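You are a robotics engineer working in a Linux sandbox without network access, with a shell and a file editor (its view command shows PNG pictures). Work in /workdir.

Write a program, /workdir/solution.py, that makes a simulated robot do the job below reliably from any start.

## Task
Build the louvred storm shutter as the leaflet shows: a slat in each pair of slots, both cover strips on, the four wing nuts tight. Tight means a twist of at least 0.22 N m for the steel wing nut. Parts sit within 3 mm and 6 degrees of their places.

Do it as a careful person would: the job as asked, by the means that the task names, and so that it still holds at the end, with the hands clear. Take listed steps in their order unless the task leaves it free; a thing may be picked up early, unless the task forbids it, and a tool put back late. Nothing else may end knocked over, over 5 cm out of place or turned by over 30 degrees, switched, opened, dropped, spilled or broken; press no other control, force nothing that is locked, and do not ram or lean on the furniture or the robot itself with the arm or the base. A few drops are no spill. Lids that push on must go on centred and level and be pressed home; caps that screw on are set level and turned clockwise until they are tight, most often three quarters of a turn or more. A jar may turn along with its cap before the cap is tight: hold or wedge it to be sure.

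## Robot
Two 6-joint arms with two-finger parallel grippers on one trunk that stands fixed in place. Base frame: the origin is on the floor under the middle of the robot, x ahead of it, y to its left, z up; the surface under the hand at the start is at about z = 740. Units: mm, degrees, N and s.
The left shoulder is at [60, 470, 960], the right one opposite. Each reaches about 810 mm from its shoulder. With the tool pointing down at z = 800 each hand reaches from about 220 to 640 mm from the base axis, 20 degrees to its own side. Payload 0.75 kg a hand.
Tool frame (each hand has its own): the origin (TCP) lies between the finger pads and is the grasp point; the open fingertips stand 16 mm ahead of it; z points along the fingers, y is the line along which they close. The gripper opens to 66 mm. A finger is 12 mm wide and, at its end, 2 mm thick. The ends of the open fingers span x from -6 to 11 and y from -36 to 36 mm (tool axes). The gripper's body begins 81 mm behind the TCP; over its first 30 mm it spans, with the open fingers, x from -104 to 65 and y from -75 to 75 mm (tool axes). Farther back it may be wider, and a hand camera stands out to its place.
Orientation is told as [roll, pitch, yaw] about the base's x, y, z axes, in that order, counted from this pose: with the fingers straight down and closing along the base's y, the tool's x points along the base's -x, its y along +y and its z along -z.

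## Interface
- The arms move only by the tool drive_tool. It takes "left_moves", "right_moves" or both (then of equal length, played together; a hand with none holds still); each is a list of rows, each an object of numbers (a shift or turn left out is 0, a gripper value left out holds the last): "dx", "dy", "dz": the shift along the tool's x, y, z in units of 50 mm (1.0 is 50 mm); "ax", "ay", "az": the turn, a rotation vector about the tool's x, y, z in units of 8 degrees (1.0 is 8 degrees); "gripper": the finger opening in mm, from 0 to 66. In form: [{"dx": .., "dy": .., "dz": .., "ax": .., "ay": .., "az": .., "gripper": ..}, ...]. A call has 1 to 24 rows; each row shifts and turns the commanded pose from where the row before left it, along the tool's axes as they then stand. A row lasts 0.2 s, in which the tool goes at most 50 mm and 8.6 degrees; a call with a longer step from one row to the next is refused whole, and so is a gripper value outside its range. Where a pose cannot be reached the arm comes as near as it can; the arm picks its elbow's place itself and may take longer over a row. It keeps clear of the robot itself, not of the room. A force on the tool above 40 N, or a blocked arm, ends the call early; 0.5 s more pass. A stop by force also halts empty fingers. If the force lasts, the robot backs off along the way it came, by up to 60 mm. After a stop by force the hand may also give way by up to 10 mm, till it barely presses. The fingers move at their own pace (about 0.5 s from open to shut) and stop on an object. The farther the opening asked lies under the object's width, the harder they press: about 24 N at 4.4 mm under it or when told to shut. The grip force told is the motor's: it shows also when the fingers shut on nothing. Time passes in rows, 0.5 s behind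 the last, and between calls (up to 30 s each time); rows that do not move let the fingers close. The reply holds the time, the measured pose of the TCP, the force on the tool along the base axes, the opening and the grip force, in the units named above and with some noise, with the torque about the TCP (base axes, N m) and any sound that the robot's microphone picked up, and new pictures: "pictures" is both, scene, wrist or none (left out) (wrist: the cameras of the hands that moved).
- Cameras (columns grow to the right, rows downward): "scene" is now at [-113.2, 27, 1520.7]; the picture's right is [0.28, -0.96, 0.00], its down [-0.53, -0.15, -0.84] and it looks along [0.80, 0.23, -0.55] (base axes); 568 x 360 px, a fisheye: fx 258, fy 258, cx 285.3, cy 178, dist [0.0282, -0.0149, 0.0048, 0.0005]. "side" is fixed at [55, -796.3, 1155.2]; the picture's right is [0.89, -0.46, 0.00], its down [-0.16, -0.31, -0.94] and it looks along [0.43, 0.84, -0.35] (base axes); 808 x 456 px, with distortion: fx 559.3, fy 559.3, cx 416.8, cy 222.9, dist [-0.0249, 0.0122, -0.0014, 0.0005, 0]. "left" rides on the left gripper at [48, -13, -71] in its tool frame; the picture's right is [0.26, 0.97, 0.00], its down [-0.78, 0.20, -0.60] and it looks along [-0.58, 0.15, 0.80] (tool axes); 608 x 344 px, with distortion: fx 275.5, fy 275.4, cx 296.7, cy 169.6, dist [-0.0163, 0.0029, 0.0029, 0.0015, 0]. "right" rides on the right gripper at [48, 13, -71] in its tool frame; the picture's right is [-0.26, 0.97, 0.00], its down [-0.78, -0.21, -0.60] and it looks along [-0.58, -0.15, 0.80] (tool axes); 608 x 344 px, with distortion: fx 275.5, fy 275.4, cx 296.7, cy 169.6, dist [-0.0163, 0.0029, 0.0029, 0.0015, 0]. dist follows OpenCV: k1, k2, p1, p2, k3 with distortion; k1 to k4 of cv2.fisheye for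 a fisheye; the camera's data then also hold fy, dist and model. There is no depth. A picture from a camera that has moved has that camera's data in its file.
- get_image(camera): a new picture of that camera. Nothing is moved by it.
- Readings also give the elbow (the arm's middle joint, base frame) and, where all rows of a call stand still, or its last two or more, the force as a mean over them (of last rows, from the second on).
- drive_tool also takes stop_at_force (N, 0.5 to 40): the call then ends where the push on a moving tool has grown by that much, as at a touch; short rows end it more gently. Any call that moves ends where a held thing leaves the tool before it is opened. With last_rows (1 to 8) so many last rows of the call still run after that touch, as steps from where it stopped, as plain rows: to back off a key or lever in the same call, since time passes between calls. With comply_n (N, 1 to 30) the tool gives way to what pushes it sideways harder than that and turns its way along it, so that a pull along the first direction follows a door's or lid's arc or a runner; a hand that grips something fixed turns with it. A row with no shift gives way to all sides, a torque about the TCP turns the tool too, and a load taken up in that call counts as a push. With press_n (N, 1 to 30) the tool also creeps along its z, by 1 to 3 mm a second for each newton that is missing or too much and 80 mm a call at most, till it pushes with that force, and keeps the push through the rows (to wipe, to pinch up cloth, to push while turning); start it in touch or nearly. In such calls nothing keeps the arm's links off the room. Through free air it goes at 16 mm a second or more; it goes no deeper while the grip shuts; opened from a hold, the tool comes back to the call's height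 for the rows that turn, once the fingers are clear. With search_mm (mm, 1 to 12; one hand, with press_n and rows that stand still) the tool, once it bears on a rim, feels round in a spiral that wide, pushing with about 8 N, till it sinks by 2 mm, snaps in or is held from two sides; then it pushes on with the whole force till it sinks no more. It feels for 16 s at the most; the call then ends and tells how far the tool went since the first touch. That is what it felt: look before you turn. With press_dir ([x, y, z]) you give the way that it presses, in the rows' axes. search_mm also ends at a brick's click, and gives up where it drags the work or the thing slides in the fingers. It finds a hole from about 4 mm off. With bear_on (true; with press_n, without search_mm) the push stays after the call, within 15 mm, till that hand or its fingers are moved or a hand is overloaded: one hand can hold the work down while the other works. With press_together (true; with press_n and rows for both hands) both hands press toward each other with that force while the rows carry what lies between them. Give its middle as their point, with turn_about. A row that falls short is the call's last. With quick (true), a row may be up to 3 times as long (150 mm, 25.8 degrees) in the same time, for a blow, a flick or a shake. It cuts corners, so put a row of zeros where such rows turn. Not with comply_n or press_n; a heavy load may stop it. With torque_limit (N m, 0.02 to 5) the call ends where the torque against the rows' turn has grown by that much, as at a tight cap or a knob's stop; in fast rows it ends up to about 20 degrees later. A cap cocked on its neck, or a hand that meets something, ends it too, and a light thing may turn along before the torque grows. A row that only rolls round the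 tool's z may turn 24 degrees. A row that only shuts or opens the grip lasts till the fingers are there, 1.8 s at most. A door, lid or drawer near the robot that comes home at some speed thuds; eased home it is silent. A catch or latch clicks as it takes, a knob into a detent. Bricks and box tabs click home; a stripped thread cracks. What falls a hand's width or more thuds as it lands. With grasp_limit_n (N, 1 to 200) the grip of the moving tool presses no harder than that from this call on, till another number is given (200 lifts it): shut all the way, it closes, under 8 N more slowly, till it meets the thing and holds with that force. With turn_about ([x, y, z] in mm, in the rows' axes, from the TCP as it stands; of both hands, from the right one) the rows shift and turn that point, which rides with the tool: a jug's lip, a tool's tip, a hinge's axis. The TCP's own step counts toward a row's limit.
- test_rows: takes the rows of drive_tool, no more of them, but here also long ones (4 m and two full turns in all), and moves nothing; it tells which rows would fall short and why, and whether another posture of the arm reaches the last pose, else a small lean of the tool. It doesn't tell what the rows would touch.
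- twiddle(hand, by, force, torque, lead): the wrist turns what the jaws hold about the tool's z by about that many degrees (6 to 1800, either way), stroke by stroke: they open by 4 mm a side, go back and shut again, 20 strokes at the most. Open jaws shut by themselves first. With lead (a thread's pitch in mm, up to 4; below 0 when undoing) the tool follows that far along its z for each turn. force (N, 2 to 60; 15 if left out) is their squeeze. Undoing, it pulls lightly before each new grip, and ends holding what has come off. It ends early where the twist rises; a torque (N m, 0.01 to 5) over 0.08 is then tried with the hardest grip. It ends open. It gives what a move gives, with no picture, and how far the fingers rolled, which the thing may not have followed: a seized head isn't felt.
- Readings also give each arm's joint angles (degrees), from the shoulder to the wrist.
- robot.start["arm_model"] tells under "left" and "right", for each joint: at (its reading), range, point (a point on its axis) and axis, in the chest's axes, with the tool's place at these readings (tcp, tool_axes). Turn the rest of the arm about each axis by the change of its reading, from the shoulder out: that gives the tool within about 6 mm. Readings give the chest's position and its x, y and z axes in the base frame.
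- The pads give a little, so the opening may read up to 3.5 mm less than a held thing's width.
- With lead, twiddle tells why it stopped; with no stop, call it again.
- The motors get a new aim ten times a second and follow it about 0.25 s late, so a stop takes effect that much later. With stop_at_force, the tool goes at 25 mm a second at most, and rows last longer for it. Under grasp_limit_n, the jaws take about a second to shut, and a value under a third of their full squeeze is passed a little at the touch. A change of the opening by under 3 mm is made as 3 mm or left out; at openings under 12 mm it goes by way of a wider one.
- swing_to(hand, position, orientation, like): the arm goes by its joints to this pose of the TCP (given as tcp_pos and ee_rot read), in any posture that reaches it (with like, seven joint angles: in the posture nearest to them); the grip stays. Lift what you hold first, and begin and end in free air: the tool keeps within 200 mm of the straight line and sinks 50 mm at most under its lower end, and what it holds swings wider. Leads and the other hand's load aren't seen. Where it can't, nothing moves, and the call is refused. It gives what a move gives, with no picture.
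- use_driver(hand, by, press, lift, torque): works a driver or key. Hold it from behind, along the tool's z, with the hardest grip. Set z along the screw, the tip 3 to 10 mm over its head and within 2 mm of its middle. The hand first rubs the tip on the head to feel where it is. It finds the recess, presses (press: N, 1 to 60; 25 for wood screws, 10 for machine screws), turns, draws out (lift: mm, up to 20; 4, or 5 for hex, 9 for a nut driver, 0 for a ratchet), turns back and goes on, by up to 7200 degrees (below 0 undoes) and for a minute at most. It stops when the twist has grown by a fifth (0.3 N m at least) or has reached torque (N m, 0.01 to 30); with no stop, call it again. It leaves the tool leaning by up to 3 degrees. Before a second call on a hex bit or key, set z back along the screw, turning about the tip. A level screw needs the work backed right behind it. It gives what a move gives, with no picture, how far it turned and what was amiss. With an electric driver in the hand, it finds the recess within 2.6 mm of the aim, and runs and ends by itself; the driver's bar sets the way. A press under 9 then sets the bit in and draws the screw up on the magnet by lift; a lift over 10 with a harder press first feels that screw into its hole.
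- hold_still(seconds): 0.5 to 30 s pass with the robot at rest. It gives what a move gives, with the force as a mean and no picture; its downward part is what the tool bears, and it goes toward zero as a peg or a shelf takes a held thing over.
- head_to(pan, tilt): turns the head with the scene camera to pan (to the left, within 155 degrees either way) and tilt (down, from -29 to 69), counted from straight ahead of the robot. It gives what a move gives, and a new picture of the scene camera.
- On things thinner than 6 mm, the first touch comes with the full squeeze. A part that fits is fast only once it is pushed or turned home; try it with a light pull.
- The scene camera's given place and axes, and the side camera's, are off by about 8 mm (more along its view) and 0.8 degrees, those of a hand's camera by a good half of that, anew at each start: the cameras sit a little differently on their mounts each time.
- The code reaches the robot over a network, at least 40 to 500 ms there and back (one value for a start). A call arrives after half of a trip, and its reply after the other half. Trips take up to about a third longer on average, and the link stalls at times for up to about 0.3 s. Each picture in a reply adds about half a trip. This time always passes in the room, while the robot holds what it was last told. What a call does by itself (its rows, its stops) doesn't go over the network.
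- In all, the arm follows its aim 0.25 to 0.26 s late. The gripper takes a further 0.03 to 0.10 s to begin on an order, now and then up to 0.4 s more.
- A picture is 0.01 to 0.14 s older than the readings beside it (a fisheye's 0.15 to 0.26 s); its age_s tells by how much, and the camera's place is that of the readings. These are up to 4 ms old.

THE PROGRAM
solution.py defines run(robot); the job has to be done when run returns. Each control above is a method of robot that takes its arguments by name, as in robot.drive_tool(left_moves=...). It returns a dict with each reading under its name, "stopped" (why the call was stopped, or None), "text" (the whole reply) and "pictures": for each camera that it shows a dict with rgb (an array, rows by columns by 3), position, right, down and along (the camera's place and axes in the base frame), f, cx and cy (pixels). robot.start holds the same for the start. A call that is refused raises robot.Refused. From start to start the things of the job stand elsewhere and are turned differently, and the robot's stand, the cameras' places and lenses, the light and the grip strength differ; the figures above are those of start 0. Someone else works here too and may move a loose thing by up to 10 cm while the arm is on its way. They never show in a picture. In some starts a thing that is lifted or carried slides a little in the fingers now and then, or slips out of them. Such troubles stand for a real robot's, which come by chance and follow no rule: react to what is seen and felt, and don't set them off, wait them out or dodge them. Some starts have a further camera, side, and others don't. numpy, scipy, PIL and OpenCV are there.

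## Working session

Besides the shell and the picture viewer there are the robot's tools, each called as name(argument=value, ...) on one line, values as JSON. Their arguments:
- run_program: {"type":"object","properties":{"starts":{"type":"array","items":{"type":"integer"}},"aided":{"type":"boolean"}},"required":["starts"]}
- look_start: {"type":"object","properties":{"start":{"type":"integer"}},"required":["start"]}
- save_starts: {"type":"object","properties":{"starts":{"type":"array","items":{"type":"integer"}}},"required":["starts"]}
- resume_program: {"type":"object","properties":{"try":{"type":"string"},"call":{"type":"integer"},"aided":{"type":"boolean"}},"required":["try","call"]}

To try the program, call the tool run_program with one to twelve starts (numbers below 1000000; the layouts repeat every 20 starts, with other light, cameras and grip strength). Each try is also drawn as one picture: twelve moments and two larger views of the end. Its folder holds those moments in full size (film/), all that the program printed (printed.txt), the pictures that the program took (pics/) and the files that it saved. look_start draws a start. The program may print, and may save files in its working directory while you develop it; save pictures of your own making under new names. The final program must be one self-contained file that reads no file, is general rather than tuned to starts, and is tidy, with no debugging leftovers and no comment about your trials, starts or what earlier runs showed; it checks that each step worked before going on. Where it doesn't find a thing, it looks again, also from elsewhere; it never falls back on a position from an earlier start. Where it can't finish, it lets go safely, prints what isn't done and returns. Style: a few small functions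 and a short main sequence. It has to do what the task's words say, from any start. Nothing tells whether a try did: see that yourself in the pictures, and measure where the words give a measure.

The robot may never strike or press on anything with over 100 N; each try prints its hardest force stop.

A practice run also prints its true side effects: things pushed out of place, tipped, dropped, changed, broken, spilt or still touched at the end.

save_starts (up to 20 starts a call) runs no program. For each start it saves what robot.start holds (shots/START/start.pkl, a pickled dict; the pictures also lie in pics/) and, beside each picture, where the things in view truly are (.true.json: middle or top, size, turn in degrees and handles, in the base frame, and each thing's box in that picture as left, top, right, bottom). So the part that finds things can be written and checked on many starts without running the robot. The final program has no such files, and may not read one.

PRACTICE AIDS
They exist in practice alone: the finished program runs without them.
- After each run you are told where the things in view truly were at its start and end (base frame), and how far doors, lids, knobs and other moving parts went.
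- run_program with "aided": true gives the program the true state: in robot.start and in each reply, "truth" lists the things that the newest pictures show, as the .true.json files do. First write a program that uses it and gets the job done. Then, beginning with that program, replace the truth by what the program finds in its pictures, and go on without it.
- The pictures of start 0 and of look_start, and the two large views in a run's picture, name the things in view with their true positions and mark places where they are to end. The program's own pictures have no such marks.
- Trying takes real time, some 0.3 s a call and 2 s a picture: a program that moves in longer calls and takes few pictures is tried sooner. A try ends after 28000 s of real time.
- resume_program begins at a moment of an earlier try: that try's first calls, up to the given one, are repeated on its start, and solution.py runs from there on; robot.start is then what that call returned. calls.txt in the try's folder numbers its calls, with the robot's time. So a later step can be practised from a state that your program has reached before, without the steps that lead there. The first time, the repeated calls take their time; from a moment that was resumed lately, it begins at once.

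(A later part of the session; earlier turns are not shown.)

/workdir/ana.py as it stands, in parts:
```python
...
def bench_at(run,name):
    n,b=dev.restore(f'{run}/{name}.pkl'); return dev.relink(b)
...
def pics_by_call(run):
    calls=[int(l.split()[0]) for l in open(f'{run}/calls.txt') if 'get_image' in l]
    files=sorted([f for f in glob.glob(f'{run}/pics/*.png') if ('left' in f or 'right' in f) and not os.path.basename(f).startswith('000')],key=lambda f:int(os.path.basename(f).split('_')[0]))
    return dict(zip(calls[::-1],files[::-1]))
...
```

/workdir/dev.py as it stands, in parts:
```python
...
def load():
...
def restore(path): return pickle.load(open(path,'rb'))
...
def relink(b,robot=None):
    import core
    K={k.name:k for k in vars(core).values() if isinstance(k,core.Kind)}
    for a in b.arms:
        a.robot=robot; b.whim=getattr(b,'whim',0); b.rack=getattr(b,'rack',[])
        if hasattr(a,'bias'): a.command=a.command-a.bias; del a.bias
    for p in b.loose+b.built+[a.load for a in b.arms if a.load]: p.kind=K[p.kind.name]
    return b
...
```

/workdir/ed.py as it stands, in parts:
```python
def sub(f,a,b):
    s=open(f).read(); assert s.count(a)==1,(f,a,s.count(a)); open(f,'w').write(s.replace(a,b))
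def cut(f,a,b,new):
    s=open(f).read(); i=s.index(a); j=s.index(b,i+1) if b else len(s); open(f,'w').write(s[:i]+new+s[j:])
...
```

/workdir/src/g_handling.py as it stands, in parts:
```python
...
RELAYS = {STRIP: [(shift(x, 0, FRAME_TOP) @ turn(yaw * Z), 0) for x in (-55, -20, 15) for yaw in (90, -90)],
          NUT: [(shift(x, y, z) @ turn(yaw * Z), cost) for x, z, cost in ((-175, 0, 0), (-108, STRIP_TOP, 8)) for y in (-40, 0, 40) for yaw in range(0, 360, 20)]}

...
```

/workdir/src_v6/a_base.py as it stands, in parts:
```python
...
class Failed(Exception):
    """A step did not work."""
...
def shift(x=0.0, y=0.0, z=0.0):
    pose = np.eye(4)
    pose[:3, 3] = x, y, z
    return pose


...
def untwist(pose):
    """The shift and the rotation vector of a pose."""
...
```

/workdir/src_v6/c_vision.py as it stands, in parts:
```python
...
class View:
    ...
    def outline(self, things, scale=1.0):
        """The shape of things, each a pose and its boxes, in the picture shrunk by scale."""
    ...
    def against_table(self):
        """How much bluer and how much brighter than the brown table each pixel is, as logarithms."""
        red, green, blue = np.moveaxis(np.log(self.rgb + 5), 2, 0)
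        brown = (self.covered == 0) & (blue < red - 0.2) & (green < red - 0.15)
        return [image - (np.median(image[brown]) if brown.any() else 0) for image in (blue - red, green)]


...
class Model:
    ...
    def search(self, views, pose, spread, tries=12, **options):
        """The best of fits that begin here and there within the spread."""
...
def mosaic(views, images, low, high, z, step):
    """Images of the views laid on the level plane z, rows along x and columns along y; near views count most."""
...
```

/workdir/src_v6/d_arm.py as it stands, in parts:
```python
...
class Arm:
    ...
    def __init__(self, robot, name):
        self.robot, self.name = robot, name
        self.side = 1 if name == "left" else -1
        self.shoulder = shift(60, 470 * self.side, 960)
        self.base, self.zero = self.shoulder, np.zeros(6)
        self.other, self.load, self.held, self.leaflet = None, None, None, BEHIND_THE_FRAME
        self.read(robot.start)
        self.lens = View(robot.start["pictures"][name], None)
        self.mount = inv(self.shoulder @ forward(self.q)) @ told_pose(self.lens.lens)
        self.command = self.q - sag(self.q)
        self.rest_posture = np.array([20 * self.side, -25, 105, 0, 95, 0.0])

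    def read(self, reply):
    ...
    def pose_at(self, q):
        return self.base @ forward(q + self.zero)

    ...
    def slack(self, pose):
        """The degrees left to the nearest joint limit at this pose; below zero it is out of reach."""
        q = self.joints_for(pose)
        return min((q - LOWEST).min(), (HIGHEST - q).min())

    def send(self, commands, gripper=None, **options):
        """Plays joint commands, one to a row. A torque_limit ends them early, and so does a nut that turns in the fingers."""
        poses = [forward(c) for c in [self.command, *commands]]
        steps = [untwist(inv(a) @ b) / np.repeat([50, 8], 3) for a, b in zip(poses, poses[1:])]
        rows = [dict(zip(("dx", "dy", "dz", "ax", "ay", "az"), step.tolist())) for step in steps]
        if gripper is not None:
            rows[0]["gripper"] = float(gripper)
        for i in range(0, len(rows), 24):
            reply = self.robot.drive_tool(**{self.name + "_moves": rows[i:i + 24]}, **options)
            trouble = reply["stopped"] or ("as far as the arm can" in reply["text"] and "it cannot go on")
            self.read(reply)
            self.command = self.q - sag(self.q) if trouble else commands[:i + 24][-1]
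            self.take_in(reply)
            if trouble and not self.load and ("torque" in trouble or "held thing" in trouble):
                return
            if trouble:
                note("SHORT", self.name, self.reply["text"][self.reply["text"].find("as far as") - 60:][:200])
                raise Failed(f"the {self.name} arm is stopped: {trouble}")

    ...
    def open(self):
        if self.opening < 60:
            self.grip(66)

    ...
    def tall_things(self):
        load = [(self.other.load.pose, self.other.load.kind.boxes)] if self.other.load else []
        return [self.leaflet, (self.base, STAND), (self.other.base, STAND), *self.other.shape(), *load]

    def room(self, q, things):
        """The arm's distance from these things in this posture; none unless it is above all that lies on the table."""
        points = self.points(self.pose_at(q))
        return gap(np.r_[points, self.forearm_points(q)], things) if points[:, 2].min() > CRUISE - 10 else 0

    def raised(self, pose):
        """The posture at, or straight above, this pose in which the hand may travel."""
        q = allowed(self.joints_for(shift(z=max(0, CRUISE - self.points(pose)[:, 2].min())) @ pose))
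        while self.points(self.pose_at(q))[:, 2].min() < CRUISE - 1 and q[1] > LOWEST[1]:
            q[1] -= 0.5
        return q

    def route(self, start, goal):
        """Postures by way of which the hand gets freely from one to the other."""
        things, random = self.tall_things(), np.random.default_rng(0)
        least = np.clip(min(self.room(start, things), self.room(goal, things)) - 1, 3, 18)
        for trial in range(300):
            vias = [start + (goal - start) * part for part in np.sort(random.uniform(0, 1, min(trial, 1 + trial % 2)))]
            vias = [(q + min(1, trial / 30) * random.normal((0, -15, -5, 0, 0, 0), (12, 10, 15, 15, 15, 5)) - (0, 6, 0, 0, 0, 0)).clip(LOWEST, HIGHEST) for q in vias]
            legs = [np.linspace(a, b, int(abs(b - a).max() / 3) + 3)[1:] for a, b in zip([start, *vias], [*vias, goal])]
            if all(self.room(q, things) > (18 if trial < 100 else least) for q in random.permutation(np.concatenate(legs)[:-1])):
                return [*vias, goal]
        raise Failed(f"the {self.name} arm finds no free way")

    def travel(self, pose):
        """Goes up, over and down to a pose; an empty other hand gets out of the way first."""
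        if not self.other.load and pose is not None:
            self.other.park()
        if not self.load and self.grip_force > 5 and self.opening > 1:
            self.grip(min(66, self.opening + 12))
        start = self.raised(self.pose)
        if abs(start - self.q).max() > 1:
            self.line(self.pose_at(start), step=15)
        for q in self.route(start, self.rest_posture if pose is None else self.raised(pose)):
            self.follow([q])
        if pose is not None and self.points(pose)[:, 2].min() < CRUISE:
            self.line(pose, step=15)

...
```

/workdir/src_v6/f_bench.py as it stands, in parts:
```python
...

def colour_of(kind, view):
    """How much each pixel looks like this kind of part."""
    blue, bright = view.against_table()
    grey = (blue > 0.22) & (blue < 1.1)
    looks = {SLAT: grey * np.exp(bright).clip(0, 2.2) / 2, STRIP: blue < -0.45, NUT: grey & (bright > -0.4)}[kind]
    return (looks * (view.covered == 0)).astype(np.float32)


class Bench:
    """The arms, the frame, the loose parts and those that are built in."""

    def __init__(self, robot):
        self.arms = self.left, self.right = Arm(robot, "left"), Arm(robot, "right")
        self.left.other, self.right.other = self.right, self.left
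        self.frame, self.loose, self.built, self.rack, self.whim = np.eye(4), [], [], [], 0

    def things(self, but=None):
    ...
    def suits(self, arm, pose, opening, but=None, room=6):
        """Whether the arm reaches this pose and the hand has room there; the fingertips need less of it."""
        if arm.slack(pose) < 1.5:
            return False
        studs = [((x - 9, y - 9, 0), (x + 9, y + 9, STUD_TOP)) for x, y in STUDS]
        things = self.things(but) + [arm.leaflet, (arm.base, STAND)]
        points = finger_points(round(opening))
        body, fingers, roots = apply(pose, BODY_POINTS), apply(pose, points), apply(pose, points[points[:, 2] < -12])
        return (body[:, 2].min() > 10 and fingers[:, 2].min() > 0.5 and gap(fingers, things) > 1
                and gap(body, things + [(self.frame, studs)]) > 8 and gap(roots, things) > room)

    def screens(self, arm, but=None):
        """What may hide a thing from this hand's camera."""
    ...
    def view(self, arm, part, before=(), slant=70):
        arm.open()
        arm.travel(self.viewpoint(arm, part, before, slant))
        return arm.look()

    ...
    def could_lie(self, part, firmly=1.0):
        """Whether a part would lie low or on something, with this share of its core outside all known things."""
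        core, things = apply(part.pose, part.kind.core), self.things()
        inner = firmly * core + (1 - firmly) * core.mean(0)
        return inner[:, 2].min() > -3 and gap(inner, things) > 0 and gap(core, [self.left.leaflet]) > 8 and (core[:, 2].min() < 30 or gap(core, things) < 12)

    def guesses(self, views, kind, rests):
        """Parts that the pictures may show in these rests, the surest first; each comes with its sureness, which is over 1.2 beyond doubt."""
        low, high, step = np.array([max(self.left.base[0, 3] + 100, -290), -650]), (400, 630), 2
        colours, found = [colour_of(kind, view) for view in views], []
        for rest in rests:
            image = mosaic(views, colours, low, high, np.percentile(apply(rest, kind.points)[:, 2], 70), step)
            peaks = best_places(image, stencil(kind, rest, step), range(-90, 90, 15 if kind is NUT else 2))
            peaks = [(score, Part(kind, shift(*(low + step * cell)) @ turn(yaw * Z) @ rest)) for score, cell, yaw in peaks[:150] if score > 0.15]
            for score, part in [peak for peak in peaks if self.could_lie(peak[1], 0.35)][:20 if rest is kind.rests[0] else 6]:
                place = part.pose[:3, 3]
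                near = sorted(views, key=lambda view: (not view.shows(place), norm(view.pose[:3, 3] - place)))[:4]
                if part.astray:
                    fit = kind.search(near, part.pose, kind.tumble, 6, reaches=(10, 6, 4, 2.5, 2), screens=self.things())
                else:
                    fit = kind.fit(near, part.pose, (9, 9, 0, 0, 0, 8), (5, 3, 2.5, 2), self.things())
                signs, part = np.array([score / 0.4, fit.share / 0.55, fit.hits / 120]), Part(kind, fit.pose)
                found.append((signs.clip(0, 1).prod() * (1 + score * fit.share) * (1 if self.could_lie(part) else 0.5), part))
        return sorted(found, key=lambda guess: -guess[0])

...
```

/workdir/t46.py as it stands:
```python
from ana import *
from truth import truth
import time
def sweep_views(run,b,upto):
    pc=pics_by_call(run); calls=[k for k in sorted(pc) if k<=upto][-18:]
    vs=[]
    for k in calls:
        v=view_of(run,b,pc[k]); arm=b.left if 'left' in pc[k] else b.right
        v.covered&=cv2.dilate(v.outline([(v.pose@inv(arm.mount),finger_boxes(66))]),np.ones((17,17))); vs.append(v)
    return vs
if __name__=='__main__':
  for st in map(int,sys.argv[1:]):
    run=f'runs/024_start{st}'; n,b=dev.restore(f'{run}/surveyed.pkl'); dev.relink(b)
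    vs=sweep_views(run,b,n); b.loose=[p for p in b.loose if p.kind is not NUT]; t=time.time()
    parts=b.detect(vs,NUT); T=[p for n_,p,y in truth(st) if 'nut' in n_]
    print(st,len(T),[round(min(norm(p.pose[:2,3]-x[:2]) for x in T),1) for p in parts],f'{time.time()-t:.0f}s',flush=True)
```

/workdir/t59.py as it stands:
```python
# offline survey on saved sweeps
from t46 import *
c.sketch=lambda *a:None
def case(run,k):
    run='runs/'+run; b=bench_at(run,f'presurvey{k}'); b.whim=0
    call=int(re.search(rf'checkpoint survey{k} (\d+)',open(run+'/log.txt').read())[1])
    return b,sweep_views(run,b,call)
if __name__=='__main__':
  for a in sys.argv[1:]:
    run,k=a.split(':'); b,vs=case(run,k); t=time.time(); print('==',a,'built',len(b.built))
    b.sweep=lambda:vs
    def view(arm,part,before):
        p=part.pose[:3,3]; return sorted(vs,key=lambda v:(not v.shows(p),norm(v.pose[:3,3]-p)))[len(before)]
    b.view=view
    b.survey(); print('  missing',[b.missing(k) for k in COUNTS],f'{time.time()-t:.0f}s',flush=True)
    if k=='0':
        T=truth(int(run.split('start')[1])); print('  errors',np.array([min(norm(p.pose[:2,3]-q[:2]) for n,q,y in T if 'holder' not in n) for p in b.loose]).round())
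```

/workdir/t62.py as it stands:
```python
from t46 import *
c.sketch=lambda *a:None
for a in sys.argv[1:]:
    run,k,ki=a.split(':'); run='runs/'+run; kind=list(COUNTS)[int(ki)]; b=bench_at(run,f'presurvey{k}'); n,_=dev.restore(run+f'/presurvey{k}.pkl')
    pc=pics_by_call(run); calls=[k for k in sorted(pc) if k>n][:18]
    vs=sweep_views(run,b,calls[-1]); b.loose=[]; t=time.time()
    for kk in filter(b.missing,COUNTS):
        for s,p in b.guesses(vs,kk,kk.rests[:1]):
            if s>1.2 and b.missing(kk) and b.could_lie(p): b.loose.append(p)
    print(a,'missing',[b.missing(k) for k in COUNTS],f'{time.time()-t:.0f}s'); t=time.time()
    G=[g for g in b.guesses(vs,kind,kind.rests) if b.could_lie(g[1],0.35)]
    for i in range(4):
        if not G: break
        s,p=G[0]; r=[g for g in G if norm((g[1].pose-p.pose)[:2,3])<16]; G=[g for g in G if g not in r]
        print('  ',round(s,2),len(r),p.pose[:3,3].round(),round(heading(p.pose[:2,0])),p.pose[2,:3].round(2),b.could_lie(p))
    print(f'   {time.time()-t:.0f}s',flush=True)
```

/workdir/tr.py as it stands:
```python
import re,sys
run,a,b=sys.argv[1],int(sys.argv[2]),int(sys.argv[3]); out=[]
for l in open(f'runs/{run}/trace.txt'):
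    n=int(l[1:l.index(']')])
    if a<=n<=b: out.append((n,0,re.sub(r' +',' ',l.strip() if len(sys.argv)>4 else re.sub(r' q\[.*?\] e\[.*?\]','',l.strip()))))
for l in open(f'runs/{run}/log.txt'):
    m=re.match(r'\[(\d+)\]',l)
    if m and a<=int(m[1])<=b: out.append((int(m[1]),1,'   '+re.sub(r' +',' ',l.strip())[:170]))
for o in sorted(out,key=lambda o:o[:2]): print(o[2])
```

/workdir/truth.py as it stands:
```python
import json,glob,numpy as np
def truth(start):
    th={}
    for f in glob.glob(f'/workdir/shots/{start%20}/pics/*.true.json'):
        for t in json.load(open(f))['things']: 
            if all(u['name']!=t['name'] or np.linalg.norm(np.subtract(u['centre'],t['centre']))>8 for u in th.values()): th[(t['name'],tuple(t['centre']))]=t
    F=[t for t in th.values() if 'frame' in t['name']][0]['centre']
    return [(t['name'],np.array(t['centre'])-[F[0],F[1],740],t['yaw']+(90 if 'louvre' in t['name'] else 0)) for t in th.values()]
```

```bash
cd /workdir; python tr.py 039_start28 1838 1845 | cut -c1-200; python tr.py 039_start28 1350 1356 | cut -c1-200; echo; python tr.py 039_start15 1092 1101 | cut -c1-200; grep -n "no place to look" -B6 runs/039_start15/log.txt | cut -c1-200; echo;  python tr.py 039_start19 1832 1843 | cut -c1-200
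```

```text
[1838] r n7 gNone p[-145.6 -429.1 20.6] low4 F[-1.6 -0.2 1. ] M[-0.01, 0.03, -0.04] o14.0
   [1838] down [ 1.23 0.17 -0.93 0.21 0.42 0.2 ] [-1.6 -0.2 1. ]
[1839] r n1 gNone p[-145.2 -429. 20.1] low3 F[-1.2 0.1 1.3] M[0.0, -0.03, -0.01] o14.0
[1840] r n1 gNone p[-146.1 -427.8 20.1] low3 F[-2.3 0.5 1.2] M[-0.02, -0.01, -0.08] o14.0
[1841] r n2 g0 p[-145.7 -427.4 20.1] low3 F[-1.9 0.1 0.2] M[0.01, -0.05, 0.0] o2.3
   [1841] grip wing nut right [-0.13 0.14 -0.27 -0.02 0.22 0. ] 2.3 33.0 [-1.9 0.1 0.2]
[1842] r n4 gNone p[-146.4 -426.9 43.7] low24 F[-1. 0.2 -1.6] M[0.02, -0.01, 0.01] o2.3
[1843] r n6 gNone p[-147.6 -426.9 119.6] low100 F[ 0.1 0.2 -1.6] M[0.03, -0.04, 0.07] o2.3
   [1844] STOP drive_tool stopped in row 11 (right hand): the held thing left the tool; the commanded pose is now the measured one
   [1844] DROP wing nut right [ -92.5 -106.02 130.62]
   [1844] FAILED fit_nut (108, 120) the wing nut has slipped out of the fingers
   [1844] checkpoint presurvey5 1844
[1845] r n23 gNone p[-150. -499.8 369.4] low353 F[1.7 0.1 1.2] M[-0.04, -0.04, 0.01] o0.0
[1350] r n4 gNone p[ -19.6 -484.7 44.6] low29 F[0.5 0.1 1. ] M[-0.01, 0.01, 0.0] o13.7
[1351] r n7 gNone p[ -19.6 -484.8 19.1] low3 F[-0.8 1.3 1.2] M[-0.03, 0.01, 0.03] o13.7
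   [1351] down [-0.07 0.63 -0.06 0.08 -0.41 -0.26] [-0.8 1.3 1.2]
[1352] r n2 g0 p[ -20.1 -484.6 18.6] low2 F[0.7 0.2 2.5] M[-0.01, 0.05, 0.01] o2.3
   [1352] grip wing nut right [-0.07 0.63 -0.06 0.08 -0.41 -0.26] 2.3 33.2 [0.7 0.2 2.5]
[1353] r n4 gNone p[ -21.6 -485. 40.9] low22 F[ 0.2 0.4 -1.7] M[-0.01, -0.05, -0.05] o2.3
[1354] r n6 gNone p[ -21.7 -485. 117.8] low99 F[ 0. -0.5 -1.7] M[0.0, 0.0, 0.01] o2.3
   [1355] STOP drive_tool stopped in row 10 (right hand): the held thing left the tool; the commanded pose is now the measured one
   [1355] SOUND None thud
   [1355] DROP wing nut right [ 81.63 -275.07 132.96]
   [1355] FAILED fit_nut (-108, 120) the wing nut has slipped out of the fingers
   [1355] checkpoint presurvey4 1355
[1356] r n11 gNone p[-150.8 -497.9 368.9] low352 F[1.4 0. 1. ] M[-0.04, -0.03, -0.06] o0.0

[1092] l n1 gNone p[108.5 123.9 79.2] low63 F[ 4.6 -4.6 -0.7] M[0.06, 0.01, 0.04] o54.4
[1093] l n1 gNone p[108.8 123.7 79.6] low63 F[ 3.4 -2.1 -0.2] M[0.05, 0.0, 0.01] o54.4
   [1093] pinch False 70 [ 1.07 -0.92 3.77]
[1094] l n2 g0 p[107.9 124.8 80. ] low64 F[ 1.1 -1.2 0.4] M[0.04, 0.12, -0.03] o15.8
[1096] l n36 gNone p[104.2 120.2 79.3] low63 F[ 5.5 -5. 1.4] M[0.03, 0.02, 0.08] o15.0
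   [1096] swing 69 False [-0.42 0.92 -3.48 -0.62 0.62 -0.35] 15.0 20.8 0.08 [ 5.5 -5. 1.4]
[1097] l n2 g54 p[104.2 120.4 82.2] low66 F[ 3.3 -3.1 -0.1] M[0.02, 0.03, 0.01] o54.0
[1098] l n1 gNone p[102.5 122. 75.3] low59 F[-3.6 3.8 0.4] M[-0.02, -0.01, 0.01] o54.0
   [1099] STOP drive_tool stopped in row 22 (left hand): the arm was blocked; the commanded pose is now the measured one
   [1099] SHORT left e arm was blocked; the commanded pose is now the measured one
   [1099] FAILED fit_nut (108, 120) the left arm is stopped: stopped in row 22 (left hand): the arm was blocked; the commanded pose is now the measured one
   [1099] checkpoint presurvey2 1099
[1100] l n2 g66 p[108.3 118.6 65.6] low49 F[-2.3 1.4 -0.1] M[0.02, -0.03, -0.35] o66.0
[1101] l n4 gNone p[106.1 121.6 112.6] low96 F[ 0. 0.2 -1.7] M[-0.01, -0.04, -0.02] o66.0
526-[1773] frame True [-0.65 -0.19  0.36  0.03  0.02 -0.08] 160 0.88 0.97
527-[1773] on stud [ 0.24 -0.49 -7.77  0.24  0.06 -6.56] 54.51 113.91 156 0.9 0.92
528-[1773] checkpoint step12 1773
529-[1779] last look wing nut [-0.18 -0.14  0.    0.    0.    0.4 ] 62 1.0 1.0 grip [16.63  0.    3.5   0.    7.    0.  ] 1.82
530-[1782] down [-0.57 -0.54  1.35  0.19 -0.32 -0.62] [-0.3 -0.6  1.1]
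531-[1788] grip wing nut right [ 0.05  0.4   0.04 -0.13 -0.13  0.27] 2.5 20.5 [ 1.2  0.5 -0.6]
532:[1792] FAILED fit_nut (-108, -120) the left hand finds no place to look from

[1832] r n2 g0 p[ 106.5 -124.6 75.9] low59 F[ 3.5 1.3 -0.6] M[-0.04, -0.03, -0.04] o14.4
[1833] r n8 gNone p[ 104. -124. 77.2] low60 F[-2.3 -1.2 0.5] M[0.01, -0.06, 0.08] o14.4
   [1833] STOP drive_tool stopped in row 4 (right hand): the torque grew by the amount asked; the commanded pose is now the measured one
   [1833] swing 5 True [-0.06 0.29 -1.68 0.75 0.1 0.77] 14.4 30.2 0.08 [-2.3 -1.2 0.5]
[1834] r n1 gNone p[ 104.9 -123. 77.1] low60 F[-1.6 -1.6 0. ] M[-0.02, 0.13, 0.28] o14.6
   [1834] tw 1 0 [-0.94 -0.11 -0.62 -0.61 0.1 -0.28] 14.6 29.6 0.28 0.28 [-1.6 -1.6 0. ]
[1835] r n1 gNone p[ 105.5 -122.1 77.1] low60 F[-2.9 -3.4 3.7] M[0.03, 0.2, 0.24] o14.8
   [1835] tw 2 0 [-1.68 -0.08 0.13 -0.37 0.04 -0.08] 14.8 30.0 0.24 0.24 [-2.9 -3.4 3.7]
[1836] r n1 gNone p[ 106.7 -121.2 78. ] low61 F[4.2 1.9 1.5] M[0.04, 0.04, 0.14] o14.2
   [1836] tw 3 0 [-3.31 -0.3 0.56 -0.45 -0.54 0.16] 14.2 29.9 0.14 0.14 [4.2 1.9 1.5]
[1837] r n1 gNone p[ 106.9 -121. 78.4] low61 F[ 3.7 2. -0.7] M[0.04, -0.05, 0.06] o14.0
   [1837] tw 4 0 [-3.85 -0.34 0.52 -0.47 -0.59 0.04] 14.0 30.1 0.06 0.06 [ 3.7 2. -0.7]
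[1838] r n1 gNone p[ 106.1 -121.6 78.8] low62 F[ 3.9 2.2 -1.1] M[0.06, -0.09, 0.03] o13.6
   [1838] tw 5 0 [-3.51 -0.64 -0.43 -0.47 -0.36 0.09] 13.6 30.1 0.03 0.03 [ 3.9 2.2 -1.1]
[1839] r n1 gNone p[ 106.5 -121.4 79.6] low62 F[-1.4 -2. 3.2] M[0.02, -0.02, -0.01] o13.2
   [1839] tw 6 0 [-4.37 -0.83 -0.58 -0.59 -0.82 -0.04] 13.2 29.8 -0.01 -0.01 [-1.4 -2. 3.2]
[1840] r n1 gNone p[ 107.3 -121.2 80.2] low63 F[-0.7 -1.5 2.5] M[0.06, -0.04, 0.05] o12.4
   [1840] tw 7 0 [-5.4 -1. -0.4 -0.66 -0.69 -0.03] 12.4 30.0 0.05 0.05 [-0.7 -1.5 2.5]
[1841] r n1 gNone p[ 107.7 -120.9 80.3] low63 F[-1.7 -2.9 4. ] M[0.08, 0.0, 0.11] o12.4
   [1841] tw 8 0 [-5.87 -0.97 -0.1 -0.64 -0.65 -0.02] 12.4 29.9 0.11 0.11 [-1.7 -2.9 4. ]
   [1842] STOP drive_tool stopped in row 1 (right hand): the force on the tool passed its limit at 40 N (the readings are from after the stop); the commanded pose is now the
   [1842] SHORT right m after the stop); the commanded pose is now the measured one
   [1842] FAILED fit_nut (108, -120) the right arm is stopped: stopped in row 1 (right hand): the force on the tool passed its limit at 40 N (the readings are from after the
   [1842] checkpoint presurvey2 1842
[1843] r n3 gNone p[ 103.9 -113.8 110.9] low94 F[-0.3 -0.4 -1.3] M[0.04, -0.01, 0.01] o0.0
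```

```bash
cd /workdir; cat ed.py t64.py t60.py | cut -c1-250; grep -h "wing nut" runs/034_start34/printed.txt | tail -8 | cut -c1-200; ls runs/034_start34/*survey*
```

```text
def sub(f,a,b):
    s=open(f).read(); assert s.count(a)==1,(f,a,s.count(a)); open(f,'w').write(s.replace(a,b))
def cut(f,a,b,new):
    s=open(f).read(); i=s.index(a); j=s.index(b,i+1) if b else len(s); open(f,'w').write(s[:i]+new+s[j:])
A,B,C,D,E,F,G,H,Zm=('src/'+n+'.py' for n in 'a_base b_parts c_vision d_arm e_calib f_bench g_handling h_steps z_main'.split())
from ana import *
import time
for run in ('035_start58','035_start59','035_start41'):
    b=bench_at('runs/'+run,'step9'); good=list(ways(b,nut_paths((108,120)),all_options(b.arms,NUT))); t=time.time()
    r=relays(b,NUT,good); print(run,len(r),sorted((round(p.cost,1),tuple(p.poses[-1][:3,3].round())) for p in r)[:3],time.time()-t)
    w=next(pickings(b,NUT,good)); print(w.arm.name,w.cost,w.path.part.pose[:3,3],time.time()-t)
    a=w.arm; a.load=w.path.part; b.loose.remove(a.load); a.held=inv(w.grip.hold); a.opening=w.grip.width-1
    print(next(ways(b,nut_paths((108,120)),[(a,present_hold(a))],1.5,good[0].cost+6),None) is not None, [w.path.poses[-1][:3,3] for w in itertools.islice(ways(b,r,[(a,present_hold(a))],1.5),1)])
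from t59 import *
for run in sorted(glob.glob(f'runs/{sys.argv[1]}_*')):
    st=int(run.split('start')[1]); b,vs=case(run[5:],0); b.loose=[]; T=truth(st); out=[]
    for kind,key in zip(COUNTS,('louvre','strip','nut')):
        seen=set(); worst=None
        for s,p in b.guesses(vs,kind,kind.rests[:1]):
            if not b.could_lie(p): continue
            d,y,k=min((norm(p.pose[:2,3]-q[:2]),abs(wrap(heading(p.pose[:2,0])-y,180)),k) for k,(n,q,y) in enumerate(T) if key in n)
            true=d<6 and y<(30 if key=="nut" else 12)
            if true and k not in seen:
                seen.add(k); b.loose.append(p)
                if s<1.2: out.append(f'  weak {key} {s:.2f}  {p.pose[:2,3].round()} d{d:.1f}')
            elif s>0.95: out.append(f'  FALSE {key} {s:.2f}  {p.pose[:2,3].round()} d{d:.1f} y{y:.0f}')
        if len(seen)<COUNTS[kind]: out.append(f'  none for {COUNTS[kind]-len(seen)} {key}')
    print(run); print('\n'.join(out),flush=True)
Stopped, because no wing nut is within reach. Not done: wing nut 3, wing nut 4.
runs/034_start34/presurvey0.pkl
runs/034_start34/presurvey1.pkl
runs/034_start34/presurvey10.pkl
runs/034_start34/presurvey11.pkl
runs/034_start34/presurvey12.pkl
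runs/034_start34/presurvey2.pkl
runs/034_start34/presurvey3.pkl
runs/034_start34/presurvey4.pkl
runs/034_start34/presurvey5.pkl
runs/034_start34/presurvey6.pkl
runs/034_start34/presurvey7.pkl
runs/034_start34/presurvey8.pkl
runs/034_start34/presurvey9.pkl
runs/034_start34/survey0.pkl
runs/034_start34/survey1.pkl
runs/034_start34/survey10.pkl
runs/034_start34/survey11.pkl
runs/034_start34/survey12.pkl
runs/034_start34/survey2.pkl
runs/034_start34/survey3.pkl
runs/034_start34/survey4.pkl
runs/034_start34/survey5.pkl
runs/034_start34/survey6.pkl
runs/034_start34/survey7.pkl
runs/034_start34/survey8.pkl
runs/034_start34/survey9.pkl
```

```bash
cd /workdir; export OMP_NUM_THREADS=1 OPENBLAS_NUM_THREADS=1; cat > e9.py <<'E'
from ed import *
# leaflet margin
sub(F,'''        inner = firmly * core + (1 - firmly) * core.mean(0)
        return inner[:, 2].min() > -3 and gap(inner, things) > 0 and gap(core, [self.left.leaflet]) > 8 and (core[:, 2].min() < 30 or gap(core, things) < 12)
''','''        inner, middle = (share * core + (1 - share) * core.mean(0) for share in (firmly, 0.8))
        borne = core[:, 2].min() < 30 or gap(core, things) < 12
        return borne and inner[:, 2].min() > -3 and gap(inner, things) > 0 and gap(middle, [self.left.leaflet]) > 10
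''')
# stand margin and barred poses
sub(D,'''        self.other, self.load, self.held, self.leaflet = None, None, None, BEHIND_THE_FRAME
''','''        self.other, self.load, self.held, self.leaflet, self.barred = None, None, None, BEHIND_THE_FRAME, []
''')
sub(D,'''            trouble = reply["stopped"] or ("as far as the arm can" in reply["text"] and "it cannot go on")
            self.read(reply)
''','''            trouble = reply["stopped"] or ("as far as the arm can" in reply["text"] and "it cannot go on")
            self.read(reply)
            if trouble and not reply["stopped"]:
                self.barred.append(self.pose)
''')
sub(F,'''        """Whether the arm reaches this pose and the hand has room there; the fingertips need less of it."""
        if arm.slack(pose) < 1.5:
            return False
''','''        """Whether the arm reaches this pose and the hand has room there; the fingertips need less of it, the robot's stand more."""
        if arm.slack(pose) < 1.5 or any(norm(untwist(inv(pose) @ barred)) < 15 for barred in arm.barred):
            return False
''')
sub(F,'''        things = self.things(but) + [arm.leaflet, (arm.base, STAND)]
        points = finger_points''','''        things = self.things(but) + [arm.leaflet]
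        points = finger_points''')
sub(F,'''                and gap(body, things + [(self.frame, studs)]) > 8 and gap(roots, things) > room)
''','''                and gap(body, things + [(self.frame, studs)]) > 8 and gap(roots, things) > room
                and gap(np.r_[body, fingers], [(arm.base, STAND)]) > 4 + 3.5 * room)
''')
sub(G,'((-175, 0, 0), (-108, STRIP_TOP, 8))','((-175, 0, 0), (-160, 0, 1), (-108, STRIP_TOP, 8))')
# nut colour
cut(F,'def colour_of','class Bench','''def colour_of(kind, view, slats):
    """How much each pixel looks like this kind of part. Built-in slats, and the fringes between two colours, are grey but no nuts."""
    blue, bright = view.against_table()
    grey = (blue > 0.22) & (blue < 1.1)
    looks = np.float32({SLAT: grey * np.exp(bright).clip(0, 2.2) / 2, STRIP: blue < -0.45, NUT: grey & (bright > -0.4)}[kind])
    if kind is NUT:
        looks = cv2.morphologyEx(looks * (cv2.dilate(view.outline(slats), np.ones((5, 5))) == 0), cv2.MORPH_OPEN, np.ones((3, 3)))
    return looks * (view.covered == 0)


''')
sub(F,'''        colours, found = [colour_of(kind, view) for view in views], []
''','''        slats = [(self.frame @ part.pose, SLAT.boxes) for part in self.built if part.kind is SLAT]
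        colours, found = [colour_of(kind, view, slats) for view in views], []
''')
# carry nuts round the louvres
cut(D,'    def route(self','    def travel(','''    def postures(self, *stops):
        return np.concatenate([np.linspace(a, b, int(abs(b - a).max() / 3) + 3)[1:] for a, b in zip(stops, stops[1:])])[:-1]

    def detours(self, start, goal):
        """Routes that take a nut round the louvres, since it could not be got out from between them."""
        tool = self.pose_at((start + goal) / 2)
        near, far = (self.raised(shift(*((x, 215 * self.side) - (tool @ self.held)[:2, 3])) @ tool) for x in (-135, 120))
        for vias in ([], [near], [far], [near, far], [far, near]):
            if all(any(abs((self.pose_at(q) @ self.held)[:2, 3]) > (98, 185)) for q in self.postures(start, *vias, goal)):
                yield vias

    def route(self, start, goal):
        """Postures by way of which the hand gets freely from one to the other."""
        things, random = self.tall_things(), np.random.default_rng(0)
        least = np.clip(min(self.room(start, things), self.room(goal, things)) - 1, 3, 18)

        def by_chance(trial):
            vias = [start + (goal - start) * part for part in np.sort(random.uniform(0, 1, min(trial, 1 + trial % 2)))]
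            strays = min(1, trial / 30) * random.normal((0, -15, -5, 0, 0, 0), (12, 10, 15, 15, 15, 5), (len(vias), 6)) - (0, 6, 0, 0, 0, 0)
            return [(q + stray).clip(LOWEST, HIGHEST) for q, stray in zip(vias, strays)]

        detours = self.detours(start, goal) if self.load and self.load.kind is NUT else []
        for trial, vias in enumerate(itertools.chain(detours, map(by_chance, range(300)))):
            if all(self.room(q, things) > (18 if trial < 100 else least) for q in random.permutation(self.postures(start, *vias, goal))):
                return [*vias, goal]
        raise Failed(f"the {self.name} arm finds no free way")

''')
sub('dev.py',"a.robot=robot; b.whim","a.robot=robot; a.barred=getattr(a,'barred',[]); b.whim")
E
python e9.py; python t62.py 039_start28:5:2 039_start28:6:2 039_start28:7:2 039_start28:4:2 039_start29:0:1 039_start29:2:1 2>&1 | tail -40
```

```text
039_start28:5:2 missing [0, 0, 1] 1s
   1.21 2 [ -30. -171.   52.] 133 [ 0.23  0.97 -0.12] True
   0.5 5 [  62. -191.   44.] -7 [ 0.63 -0.12  0.76] True
   0.35 1 [  76. -176.   57.] -35 [ 0.2   0.87 -0.46] True
   0.34 2 [153. -50.  55.] -82 [-0.4   0.72 -0.57] True
   23s
039_start28:6:2 missing [0, 0, 1] 1s
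   1.11 1 [ -30. -172.   52.] 132 [ 0.21  0.96 -0.16] True
   0.48 4 [-143. -162.   52.] 90 [ 0.24  0.93 -0.29] True
   0.4 3 [-125. -158.   46.] -70 [-0.07  1.   -0.02] True
   0.33 1 [  77. -198.   50.] 164 [ 0.17  0.94 -0.3 ] True
   22s
039_start28:7:2 missing [0, 0, 1] 1s
   1.05 2 [ -30. -172.   53.] 131 [ 0.21  0.96 -0.16] True
   0.7 3 [  72. -189.   33.] 5 [-0.01 -0.06  1.  ] True
   0.43 1 [ -14. -156.   50.] -94 [0.13 0.99 0.04] True
   0.37 2 [-224. -385.   17.] -99 [ 0.    0.99 -0.16] True
   21s
039_start28:4:2 missing [0, 0, 1] 1s
   1.63 4 [  88. -279.    9.] -64 [ 0.22  0.95 -0.21] True
   0.76 2 [  31. -191.   44.] -1 [ 0.09 -0.12  0.99] True
   0.48 4 [-76. 181.  56.] -78 [ 0.11  0.89 -0.43] True
   0.48 1 [  47. -207.   59.] 154 [ 0.04  0.96 -0.26] True
   23s
039_start29:0:1 missing [0, 0, 0] 6s
   0.61 2 [  22. -212.   47.] -2 [0.03 0.13 0.99] True
   0.23 2 [   8. -321.   30.] 0 [0.07 0.83 0.56] False
   0.18 1 [  -6. -264.   25.] -2 [-0.04  0.92 -0.39] False
   0.05 1 [ -62. -243.   33.] 15 [ 0.05 -0.14  0.99] False
   15s
039_start29:2:1 missing [0, 0, 0] 2s
   0.51 2 [ -22. -211.   44.] -3 [-0.01  0.12  0.99] True
   0.22 1 [  43. -215.   44.] -3 [0.   0.12 0.99] True
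   0.18 2 [135. -96.   0.] -89 [0. 0. 1.] False
   0.05 1 [ -49. -229.   43.] 22 [0.02 0.34 0.94] False
   15s
```

```bash
cd /workdir; export OMP_NUM_THREADS=1 OPENBLAS_NUM_THREADS=1; cat t59.py | cut -c1-200; grep -n "presurvey\|DROP" runs/034_start34/log.txt | head; grep -n "presurvey\|DROP\|inspect" runs/038_*/log.txt | cut -c1-170
```

```text
# offline survey on saved sweeps
from t46 import *
c.sketch=lambda *a:None
def case(run,k):
    run='runs/'+run; b=bench_at(run,f'presurvey{k}'); b.whim=0
    call=int(re.search(rf'checkpoint survey{k} (\d+)',open(run+'/log.txt').read())[1])
    return b,sweep_views(run,b,call)
if __name__=='__main__':
  for a in sys.argv[1:]:
    run,k=a.split(':'); b,vs=case(run,k); t=time.time(); print('==',a,'built',len(b.built))
    b.sweep=lambda:vs
    def view(arm,part,before):
        p=part.pose[:3,3]; return sorted(vs,key=lambda v:(not v.shows(p),norm(v.pose[:3,3]-p)))[len(before)]
    b.view=view
    b.survey(); print('  missing',[b.missing(k) for k in COUNTS],f'{time.time()-t:.0f}s',flush=True)
    if k=='0':
        T=truth(int(run.split('start')[1])); print('  errors',np.array([min(norm(p.pose[:2,3]-q[:2]) for n,q,y in T if 'holder' not in n) for p in b.loose]).round())
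10:[101] checkpoint presurvey0 101
250:[1094] checkpoint presurvey1 1094
284:[1214] checkpoint presurvey2 1214
310:[1352] DROP wing nut right [ -60.29 -470.99   99.82]
312:[1352] checkpoint presurvey3 1352
324:[1468] DROP wing nut right [-22.35 -64.63 187.59]
326:[1468] checkpoint presurvey4 1468
330:[1531] checkpoint presurvey5 1531
334:[1593] checkpoint presurvey6 1593
341:[1672] checkpoint presurvey7 1672
runs/038_start21/log.txt:10:[101] checkpoint presurvey0 101
runs/038_start21/log.txt:16:[178] TESTDROP slat 31.3
runs/038_start21/log.txt:20:[198] TESTDROP wing nut 26.06
runs/038_start21/log.txt:24:[214] TESTDROP wing nut 34.77
runs/038_start21/log.txt:28:[228] TESTDROP cover strip 25.44
runs/038_start21/log.txt:29:[228] checkpoint presurvey1 228
runs/038_start21/log.txt:35:[301] inspect slat [ 72.41 350.36  32.  ] True [ 74.98 351.11  40.22]
runs/038_start21/log.txt:46:[337] DROP slat left [-25.9   30.28 206.35]
runs/038_start21/log.txt:48:[337] checkpoint presurvey2 337
runs/038_start21/log.txt:51:[407] inspect slat [-250.32  538.45   15.97] False None
runs/038_start21/log.txt:54:[414] inspect slat [ 21.   428.31  62.41] False None
runs/038_start21/log.txt:57:[420] inspect slat [104.87 312.18   5.29] False None
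runs/038_start21/log.txt:60:[430] inspect slat [185.32 -81.79  32.  ] False None
runs/038_start21/log.txt:63:[438] inspect slat [  8.05 447.97  61.19] False None
runs/038_start21/log.txt:66:[444] inspect slat [ 97.14 445.23  58.84] False None
runs/038_start21/log.txt:69:[452] inspect slat [-258.69 -120.88   22.47] False None
runs/038_start21/log.txt:72:[461] inspect slat [186.47 137.88  32.  ] False None
runs/038_start23/log.txt:10:[101] checkpoint presurvey0 101
runs/038_start23/log.txt:16:[176] TESTDROP slat 44.28
runs/038_start23/log.txt:20:[193] TESTDROP wing nut 25.05
runs/038_start23/log.txt:25:[206] TESTDROP wing nut 69.32
runs/038_start23/log.txt:29:[220] TESTDROP cover strip 55.51
runs/038_start23/log.txt:30:[220] checkpoint presurvey1 220
runs/038_start23/log.txt:34:[295] inspect slat [-71.66 277.98  32.  ] True [-73.64 276.61  45.64]
runs/038_start23/log.txt:39:[306] inspect wing nut [  62.41 -405.44    9.  ] False None
runs/038_start23/log.txt:44:[314] inspect wing nut [ 113.44 -121.16   42.74] False None
runs/038_start23/log.txt:49:[323] inspect wing nut [147.82 -71.89   0.  ] False None
runs/038_start23/log.txt:53:[337] inspect wing nut [147.88  -9.85   0.  ] False None
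runs/038_start23/log.txt:59:[346] inspect wing nut [101.04 123.58  53.89] False None
runs/038_start23/log.txt:65:[356] inspect wing nut [147.86 -44.13  -0.  ] False None
runs/038_start23/log.txt:70:[367] inspect wing nut [-108.53 -114.76   52.79] False None
runs/038_start23/log.txt:75:[379] inspect wing nut [-99.94 -79.36  42.13] False None
runs/038_start24/log.txt:10:[102] checkpoint presurvey0 102
runs/038_start24/log.txt:16:[181] TESTDROP slat 43.92
runs/038_start24/log.txt:20:[198] TESTDROP wing nut 31.11
runs/038_start24/log.txt:24:[216] TESTDROP wing nut 46.21
runs/038_start24/log.txt:28:[232] TESTDROP cover strip 26.71
runs/038_start24/log.txt:29:[232] checkpoint presurvey1 232
runs/038_start24/log.txt:33:[307] inspect slat [ 10.47 225.01   2.71] True [ 10.75 225.37   3.2 ]
runs/038_start24/log.txt:37:[319] inspect wing nut [ 118.86 -409.37    9.88] True [ 120.14 -410.24    8.13]
runs/038_start25/log.txt:10:[102] checkpoint presurvey0 102
runs/038_start25/log.txt:16:[177] TESTDROP slat 31.33
runs/038_start25/log.txt:20:[196] TESTDROP wing nut 21.11
runs/038_start25/log.txt:24:[213] TESTDROP wing nut 25.61
runs/038_start25/log.txt:28:[228] TESTDROP cover strip 46.55
runs/038_start25/log.txt:29:[228] checkpoint presurvey1 228
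runs/038_start25/log.txt:32:[300] inspect slat [117.46 278.42   5.74] False None
runs/038_start25/log.txt:35:[306] inspect slat [ 90.13 273.47  59.01] False None
runs/038_start25/log.txt:39:[314] inspect slat [-261.9   437.65   32.  ] False None
runs/038_start25/log.txt:43:[320] inspect slat [ 30.7  364.33  58.16] True [ 35.04 355.14  45.87]
runs/038_start25/log.txt:48:[330] inspect wing nut [ -38.68 -435.49    8.35] True [ -37.92 -435.29    7.71]
```

```bash
cd /workdir; export OMP_NUM_THREADS=1 OPENBLAS_NUM_THREADS=1; cat > t67.py <<'E'
from t46 import *
ims=[]
for a in sys.argv[1:]:
    run,k=a.split(':'); run='runs/'+run
    b=bench_at(run,f'presurvey{k}'); n,_=dev.restore(run+f'/presurvey{k}.pkl')
    pc=pics_by_call(run); calls=[k for k in sorted(pc) if k>n][:18]
    vs=sweep_views(run,b,calls[-1])
    ims.append(np.dstack([mosaic(vs,[v.rgb[...,i] for v in vs],(-270,-600),(230,600),25,1) for i in (2,1,0)])[::-1,::-1].astype(np.uint8))
cv2.imwrite('v/a.png',np.vstack(ims))
E
python t67.py 038_start21:2 034_start34:4; sed -n 29,48p runs/038_start21/log.txt | cut -c1-170
```

```text
[228] checkpoint presurvey1 228
[301]   rival slat [ 71.28 354.7   32.  ] -146.72 up [-0.  0.  1.] 225 0.45 0.6 False True
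[301]   rival slat [ 74.98 351.11  40.22] -148.76 up [-0.11  0.1   0.99] 409 0.87 0.95 True True
[301]   rival slat [ 89.25 342.7   65.31] 33.02 up [0.02 0.89 0.45] 229 0.24 0.61 True True
[301]   rival slat [ 48.4  362.46  61.74] -149.1 up [-0.1   0.99  0.08] 244 0.33 0.63 True True
[301]   rival slat [ 69.3  372.81   7.05] -147.56 up [-0.02  0.98  0.2 ] 172 0.27 0.86 True True
[301] inspect slat [ 72.41 350.36  32.  ] True [ 74.98 351.11  40.22]
[301] found [8, 2, 4] [('slat', array([ 75., 351.,  40.]), array([-0.11,  0.1 ,  0.99]))]
[301] checkpoint survey1 301
[305] last look slat [-0.05 -0.1   0.01  0.01 -0.01 -0.05] 90 0.2 0.99 grip [  0.   0.   7.   0.  -0. 180.] 0.5
[311] down [-0.65  0.14 -1.54  0.11 -0.16  0.06] [-2.2 -0.4  0.3]
[317] grip slat left [0.37 0.06 0.04 0.22 0.26 0.13] 5.8 26.9 [-1.3  0.8  1.2]
[330] hold slat left False [ 0.49 -0.27 15.24 -0.19  0.37  0.02] 220 0.56 0.91 other 219 0.54 220 0.56
[333] hold slat left True [ 0.39 -0.31 15.72 -0.7   0.39  0.16] 339 0.69 0.92 other 339 0.69 340 0.7
[335] frame False [-0.21  0.18  0.21  0.03 -0.01  0.13] 1347 0.87 0.94
[335] meet [ -31.   30.  103. -114.   76.  116.] [  38.   20.  102.  114.   48. -107.] [  0.   0.   7.   0.  -0. 180.]
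[337] STOP drive_tool stopped in row 4 (left hand): the held thing left the tool; the commanded pose is now the measured one
[337] DROP slat left [-25.9   30.28 206.35]
[337] FAILED fit_slat 126 the slat has slipped out of the fingers
[337] checkpoint presurvey2 337
```

View /workdir/v/a.png

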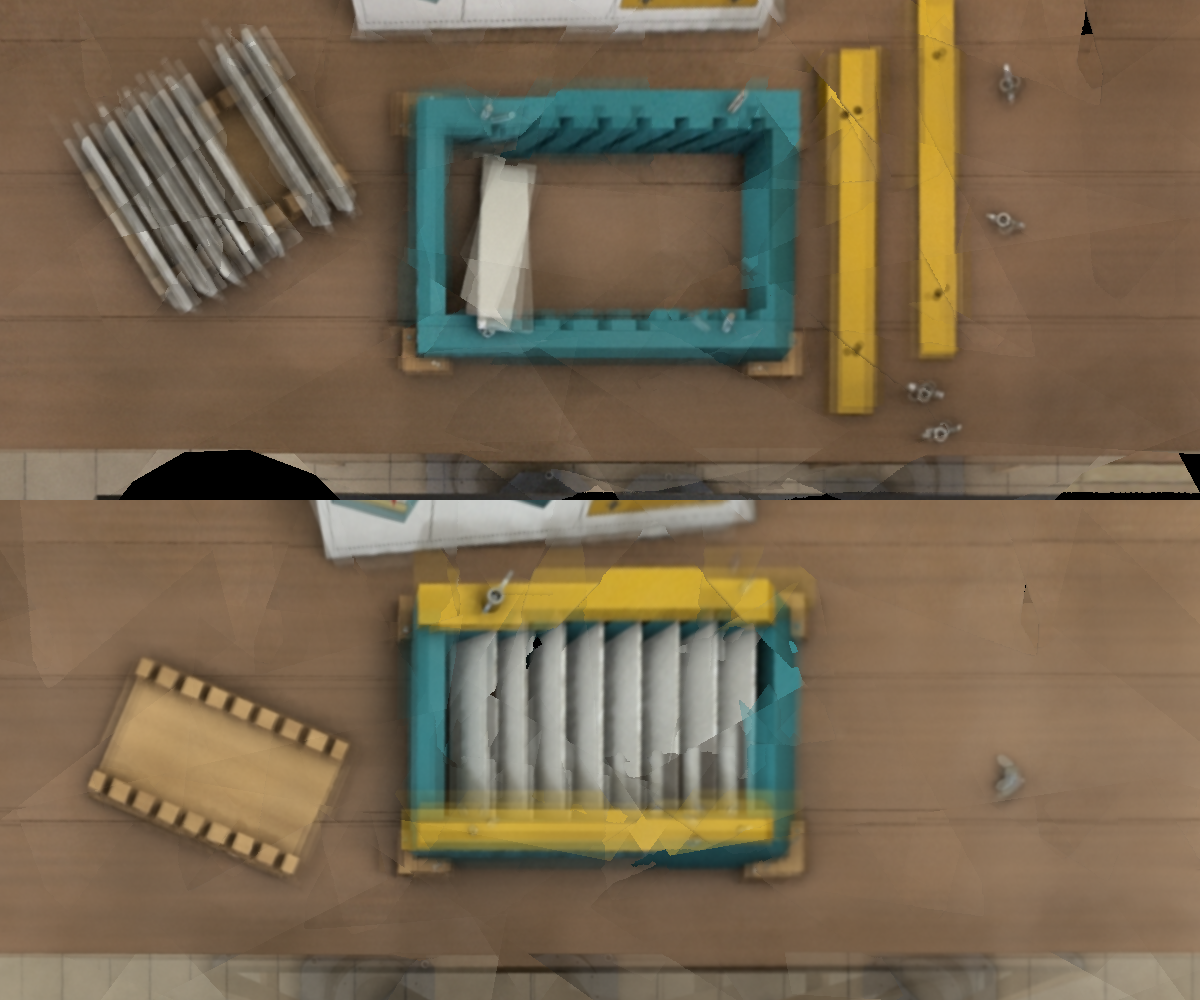

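```bash
cd /workdir; export OMP_NUM_THREADS=1 OPENBLAS_NUM_THREADS=1; (python t62.py 038_start21:2:0 038_start23:1:2 038_start24:1:2 038_start25:1:2 034_start34:4:2 > o1.txt 2>&1 &) ; python t60.py 039 > o2.txt 2>&1; sleep 5; cat o1.txt o2.txt
```

```text
038_start21:2:0 missing [1, 0, 0] 5s
   1.54 5 [-16.  98.  35.] -6 [-0.33  0.94 -0.01] True
   0.7 1 [187. -51.  32.] -90 [ 0. -0.  1.] True
   0.55 1 [187.  84.  32.] -89 [ 0. -0.  1.] True
   0.47 1 [187.  65.  32.] -90 [-0. -0.  1.] True
   27s
038_start23:1:2 missing [1, 0, 1] 5s
   1.59 3 [  63. -403.   10.] -146 [ 0.24  0.95 -0.21] True
   0.38 1 [ 86. 133.  39.] -75 [-0.09  0.27  0.96] False
   0.3 1 [ 116. -118.   51.] -62 [ 0.41  0.91 -0.11] False
   0.29 3 [148. -90.  -0.] -90 [-0.  0.  1.] True
   14s
038_start24:1:2 missing [1, 0, 1] 4s
   1.55 2 [ 120. -408.    9.] 135 [ 0.21  0.97 -0.09] True
   1.25 1 [ 128. -391.    7.] -8 [-0.41  0.91  0.06] True
   0.66 1 [ 98. 122.  48.] -37 [-0.22 -0.05  0.97] True
   0.39 1 [103. 106.  51.] 140 [ 0.27  0.9  -0.34] False
   16s
runs/039_start13

runs/039_start14
  weak nut 1.19  [ -65. -490.] d1.7
  weak nut 0.53  [ 270. -360.] d5.1
runs/039_start15
  weak louvre 0.42  [-72. 442.] d0.1
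  weak louvre 0.42  [-67. 468.] d0.1
runs/039_start16

runs/039_start17

runs/039_start19

runs/039_start28
  FALSE louvre 0.96  [-260.  314.] d227.2 y64
runs/039_start29
  none for 8 louvre
runs/039_start30
  weak louvre 1.18  [  8. 312.] d1.5
  weak louvre 1.13  [ -8. 333.] d2.4
  weak louvre 0.84  [-24. 355.] d2.1
  none for 3 louvre
  weak nut 1.18  [ -13. -432.] d0.8
  weak nut 0.07  [ -58. -504.] d2.0
  none for 1 nut
runs/039_start31
  weak louvre 1.14  [-87. 295.] d1.8
  FALSE nut 1.50  [ 129. -435.] d97.9 y71
  none for 1 nut
runs/039_start47
  FALSE louvre 0.95  [-243.  355.] d301.4 y86
runs/039_start66
```

```bash
cd /workdir; export OMP_NUM_THREADS=1 OPENBLAS_NUM_THREADS=1; python - <<'E'
from ed import *
sub('t59.py',"""    call=int(re.search(rf'checkpoint survey{k} (\\d+)',open(run+'/log.txt').read())[1])
""","""    n,_=dev.restore(run+f'/presurvey{k}.pkl'); call=[x for x in sorted(pics_by_call(run)) if x>n][:18][-1]
""")
E
tail -12 o1.txt; (python t60.py 035 > o1.txt 2>&1 &) ; python t60.py 039 > o2.txt 2>&1; sleep 20; cat o1.txt o2.txt | grep -v '^$'
```

```text
038_start23:1:2 missing [1, 0, 1] 5s
   1.59 3 [  63. -403.   10.] -146 [ 0.24  0.95 -0.21] True
   0.38 1 [ 86. 133.  39.] -75 [-0.09  0.27  0.96] False
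   0.3 1 [ 116. -118.   51.] -62 [ 0.41  0.91 -0.11] False
   0.29 3 [148. -90.  -0.] -90 [-0.  0.  1.] True
   14s
038_start24:1:2 missing [1, 0, 1] 4s
   1.55 2 [ 120. -408.    9.] 135 [ 0.21  0.97 -0.09] True
   1.25 1 [ 128. -391.    7.] -8 [-0.41  0.91  0.06] True
   0.66 1 [ 98. 122.  48.] -37 [-0.22 -0.05  0.97] True
   0.39 1 [103. 106.  51.] 140 [ 0.27  0.9  -0.34] False
   16sgrep: (standard input): binary file matches
```

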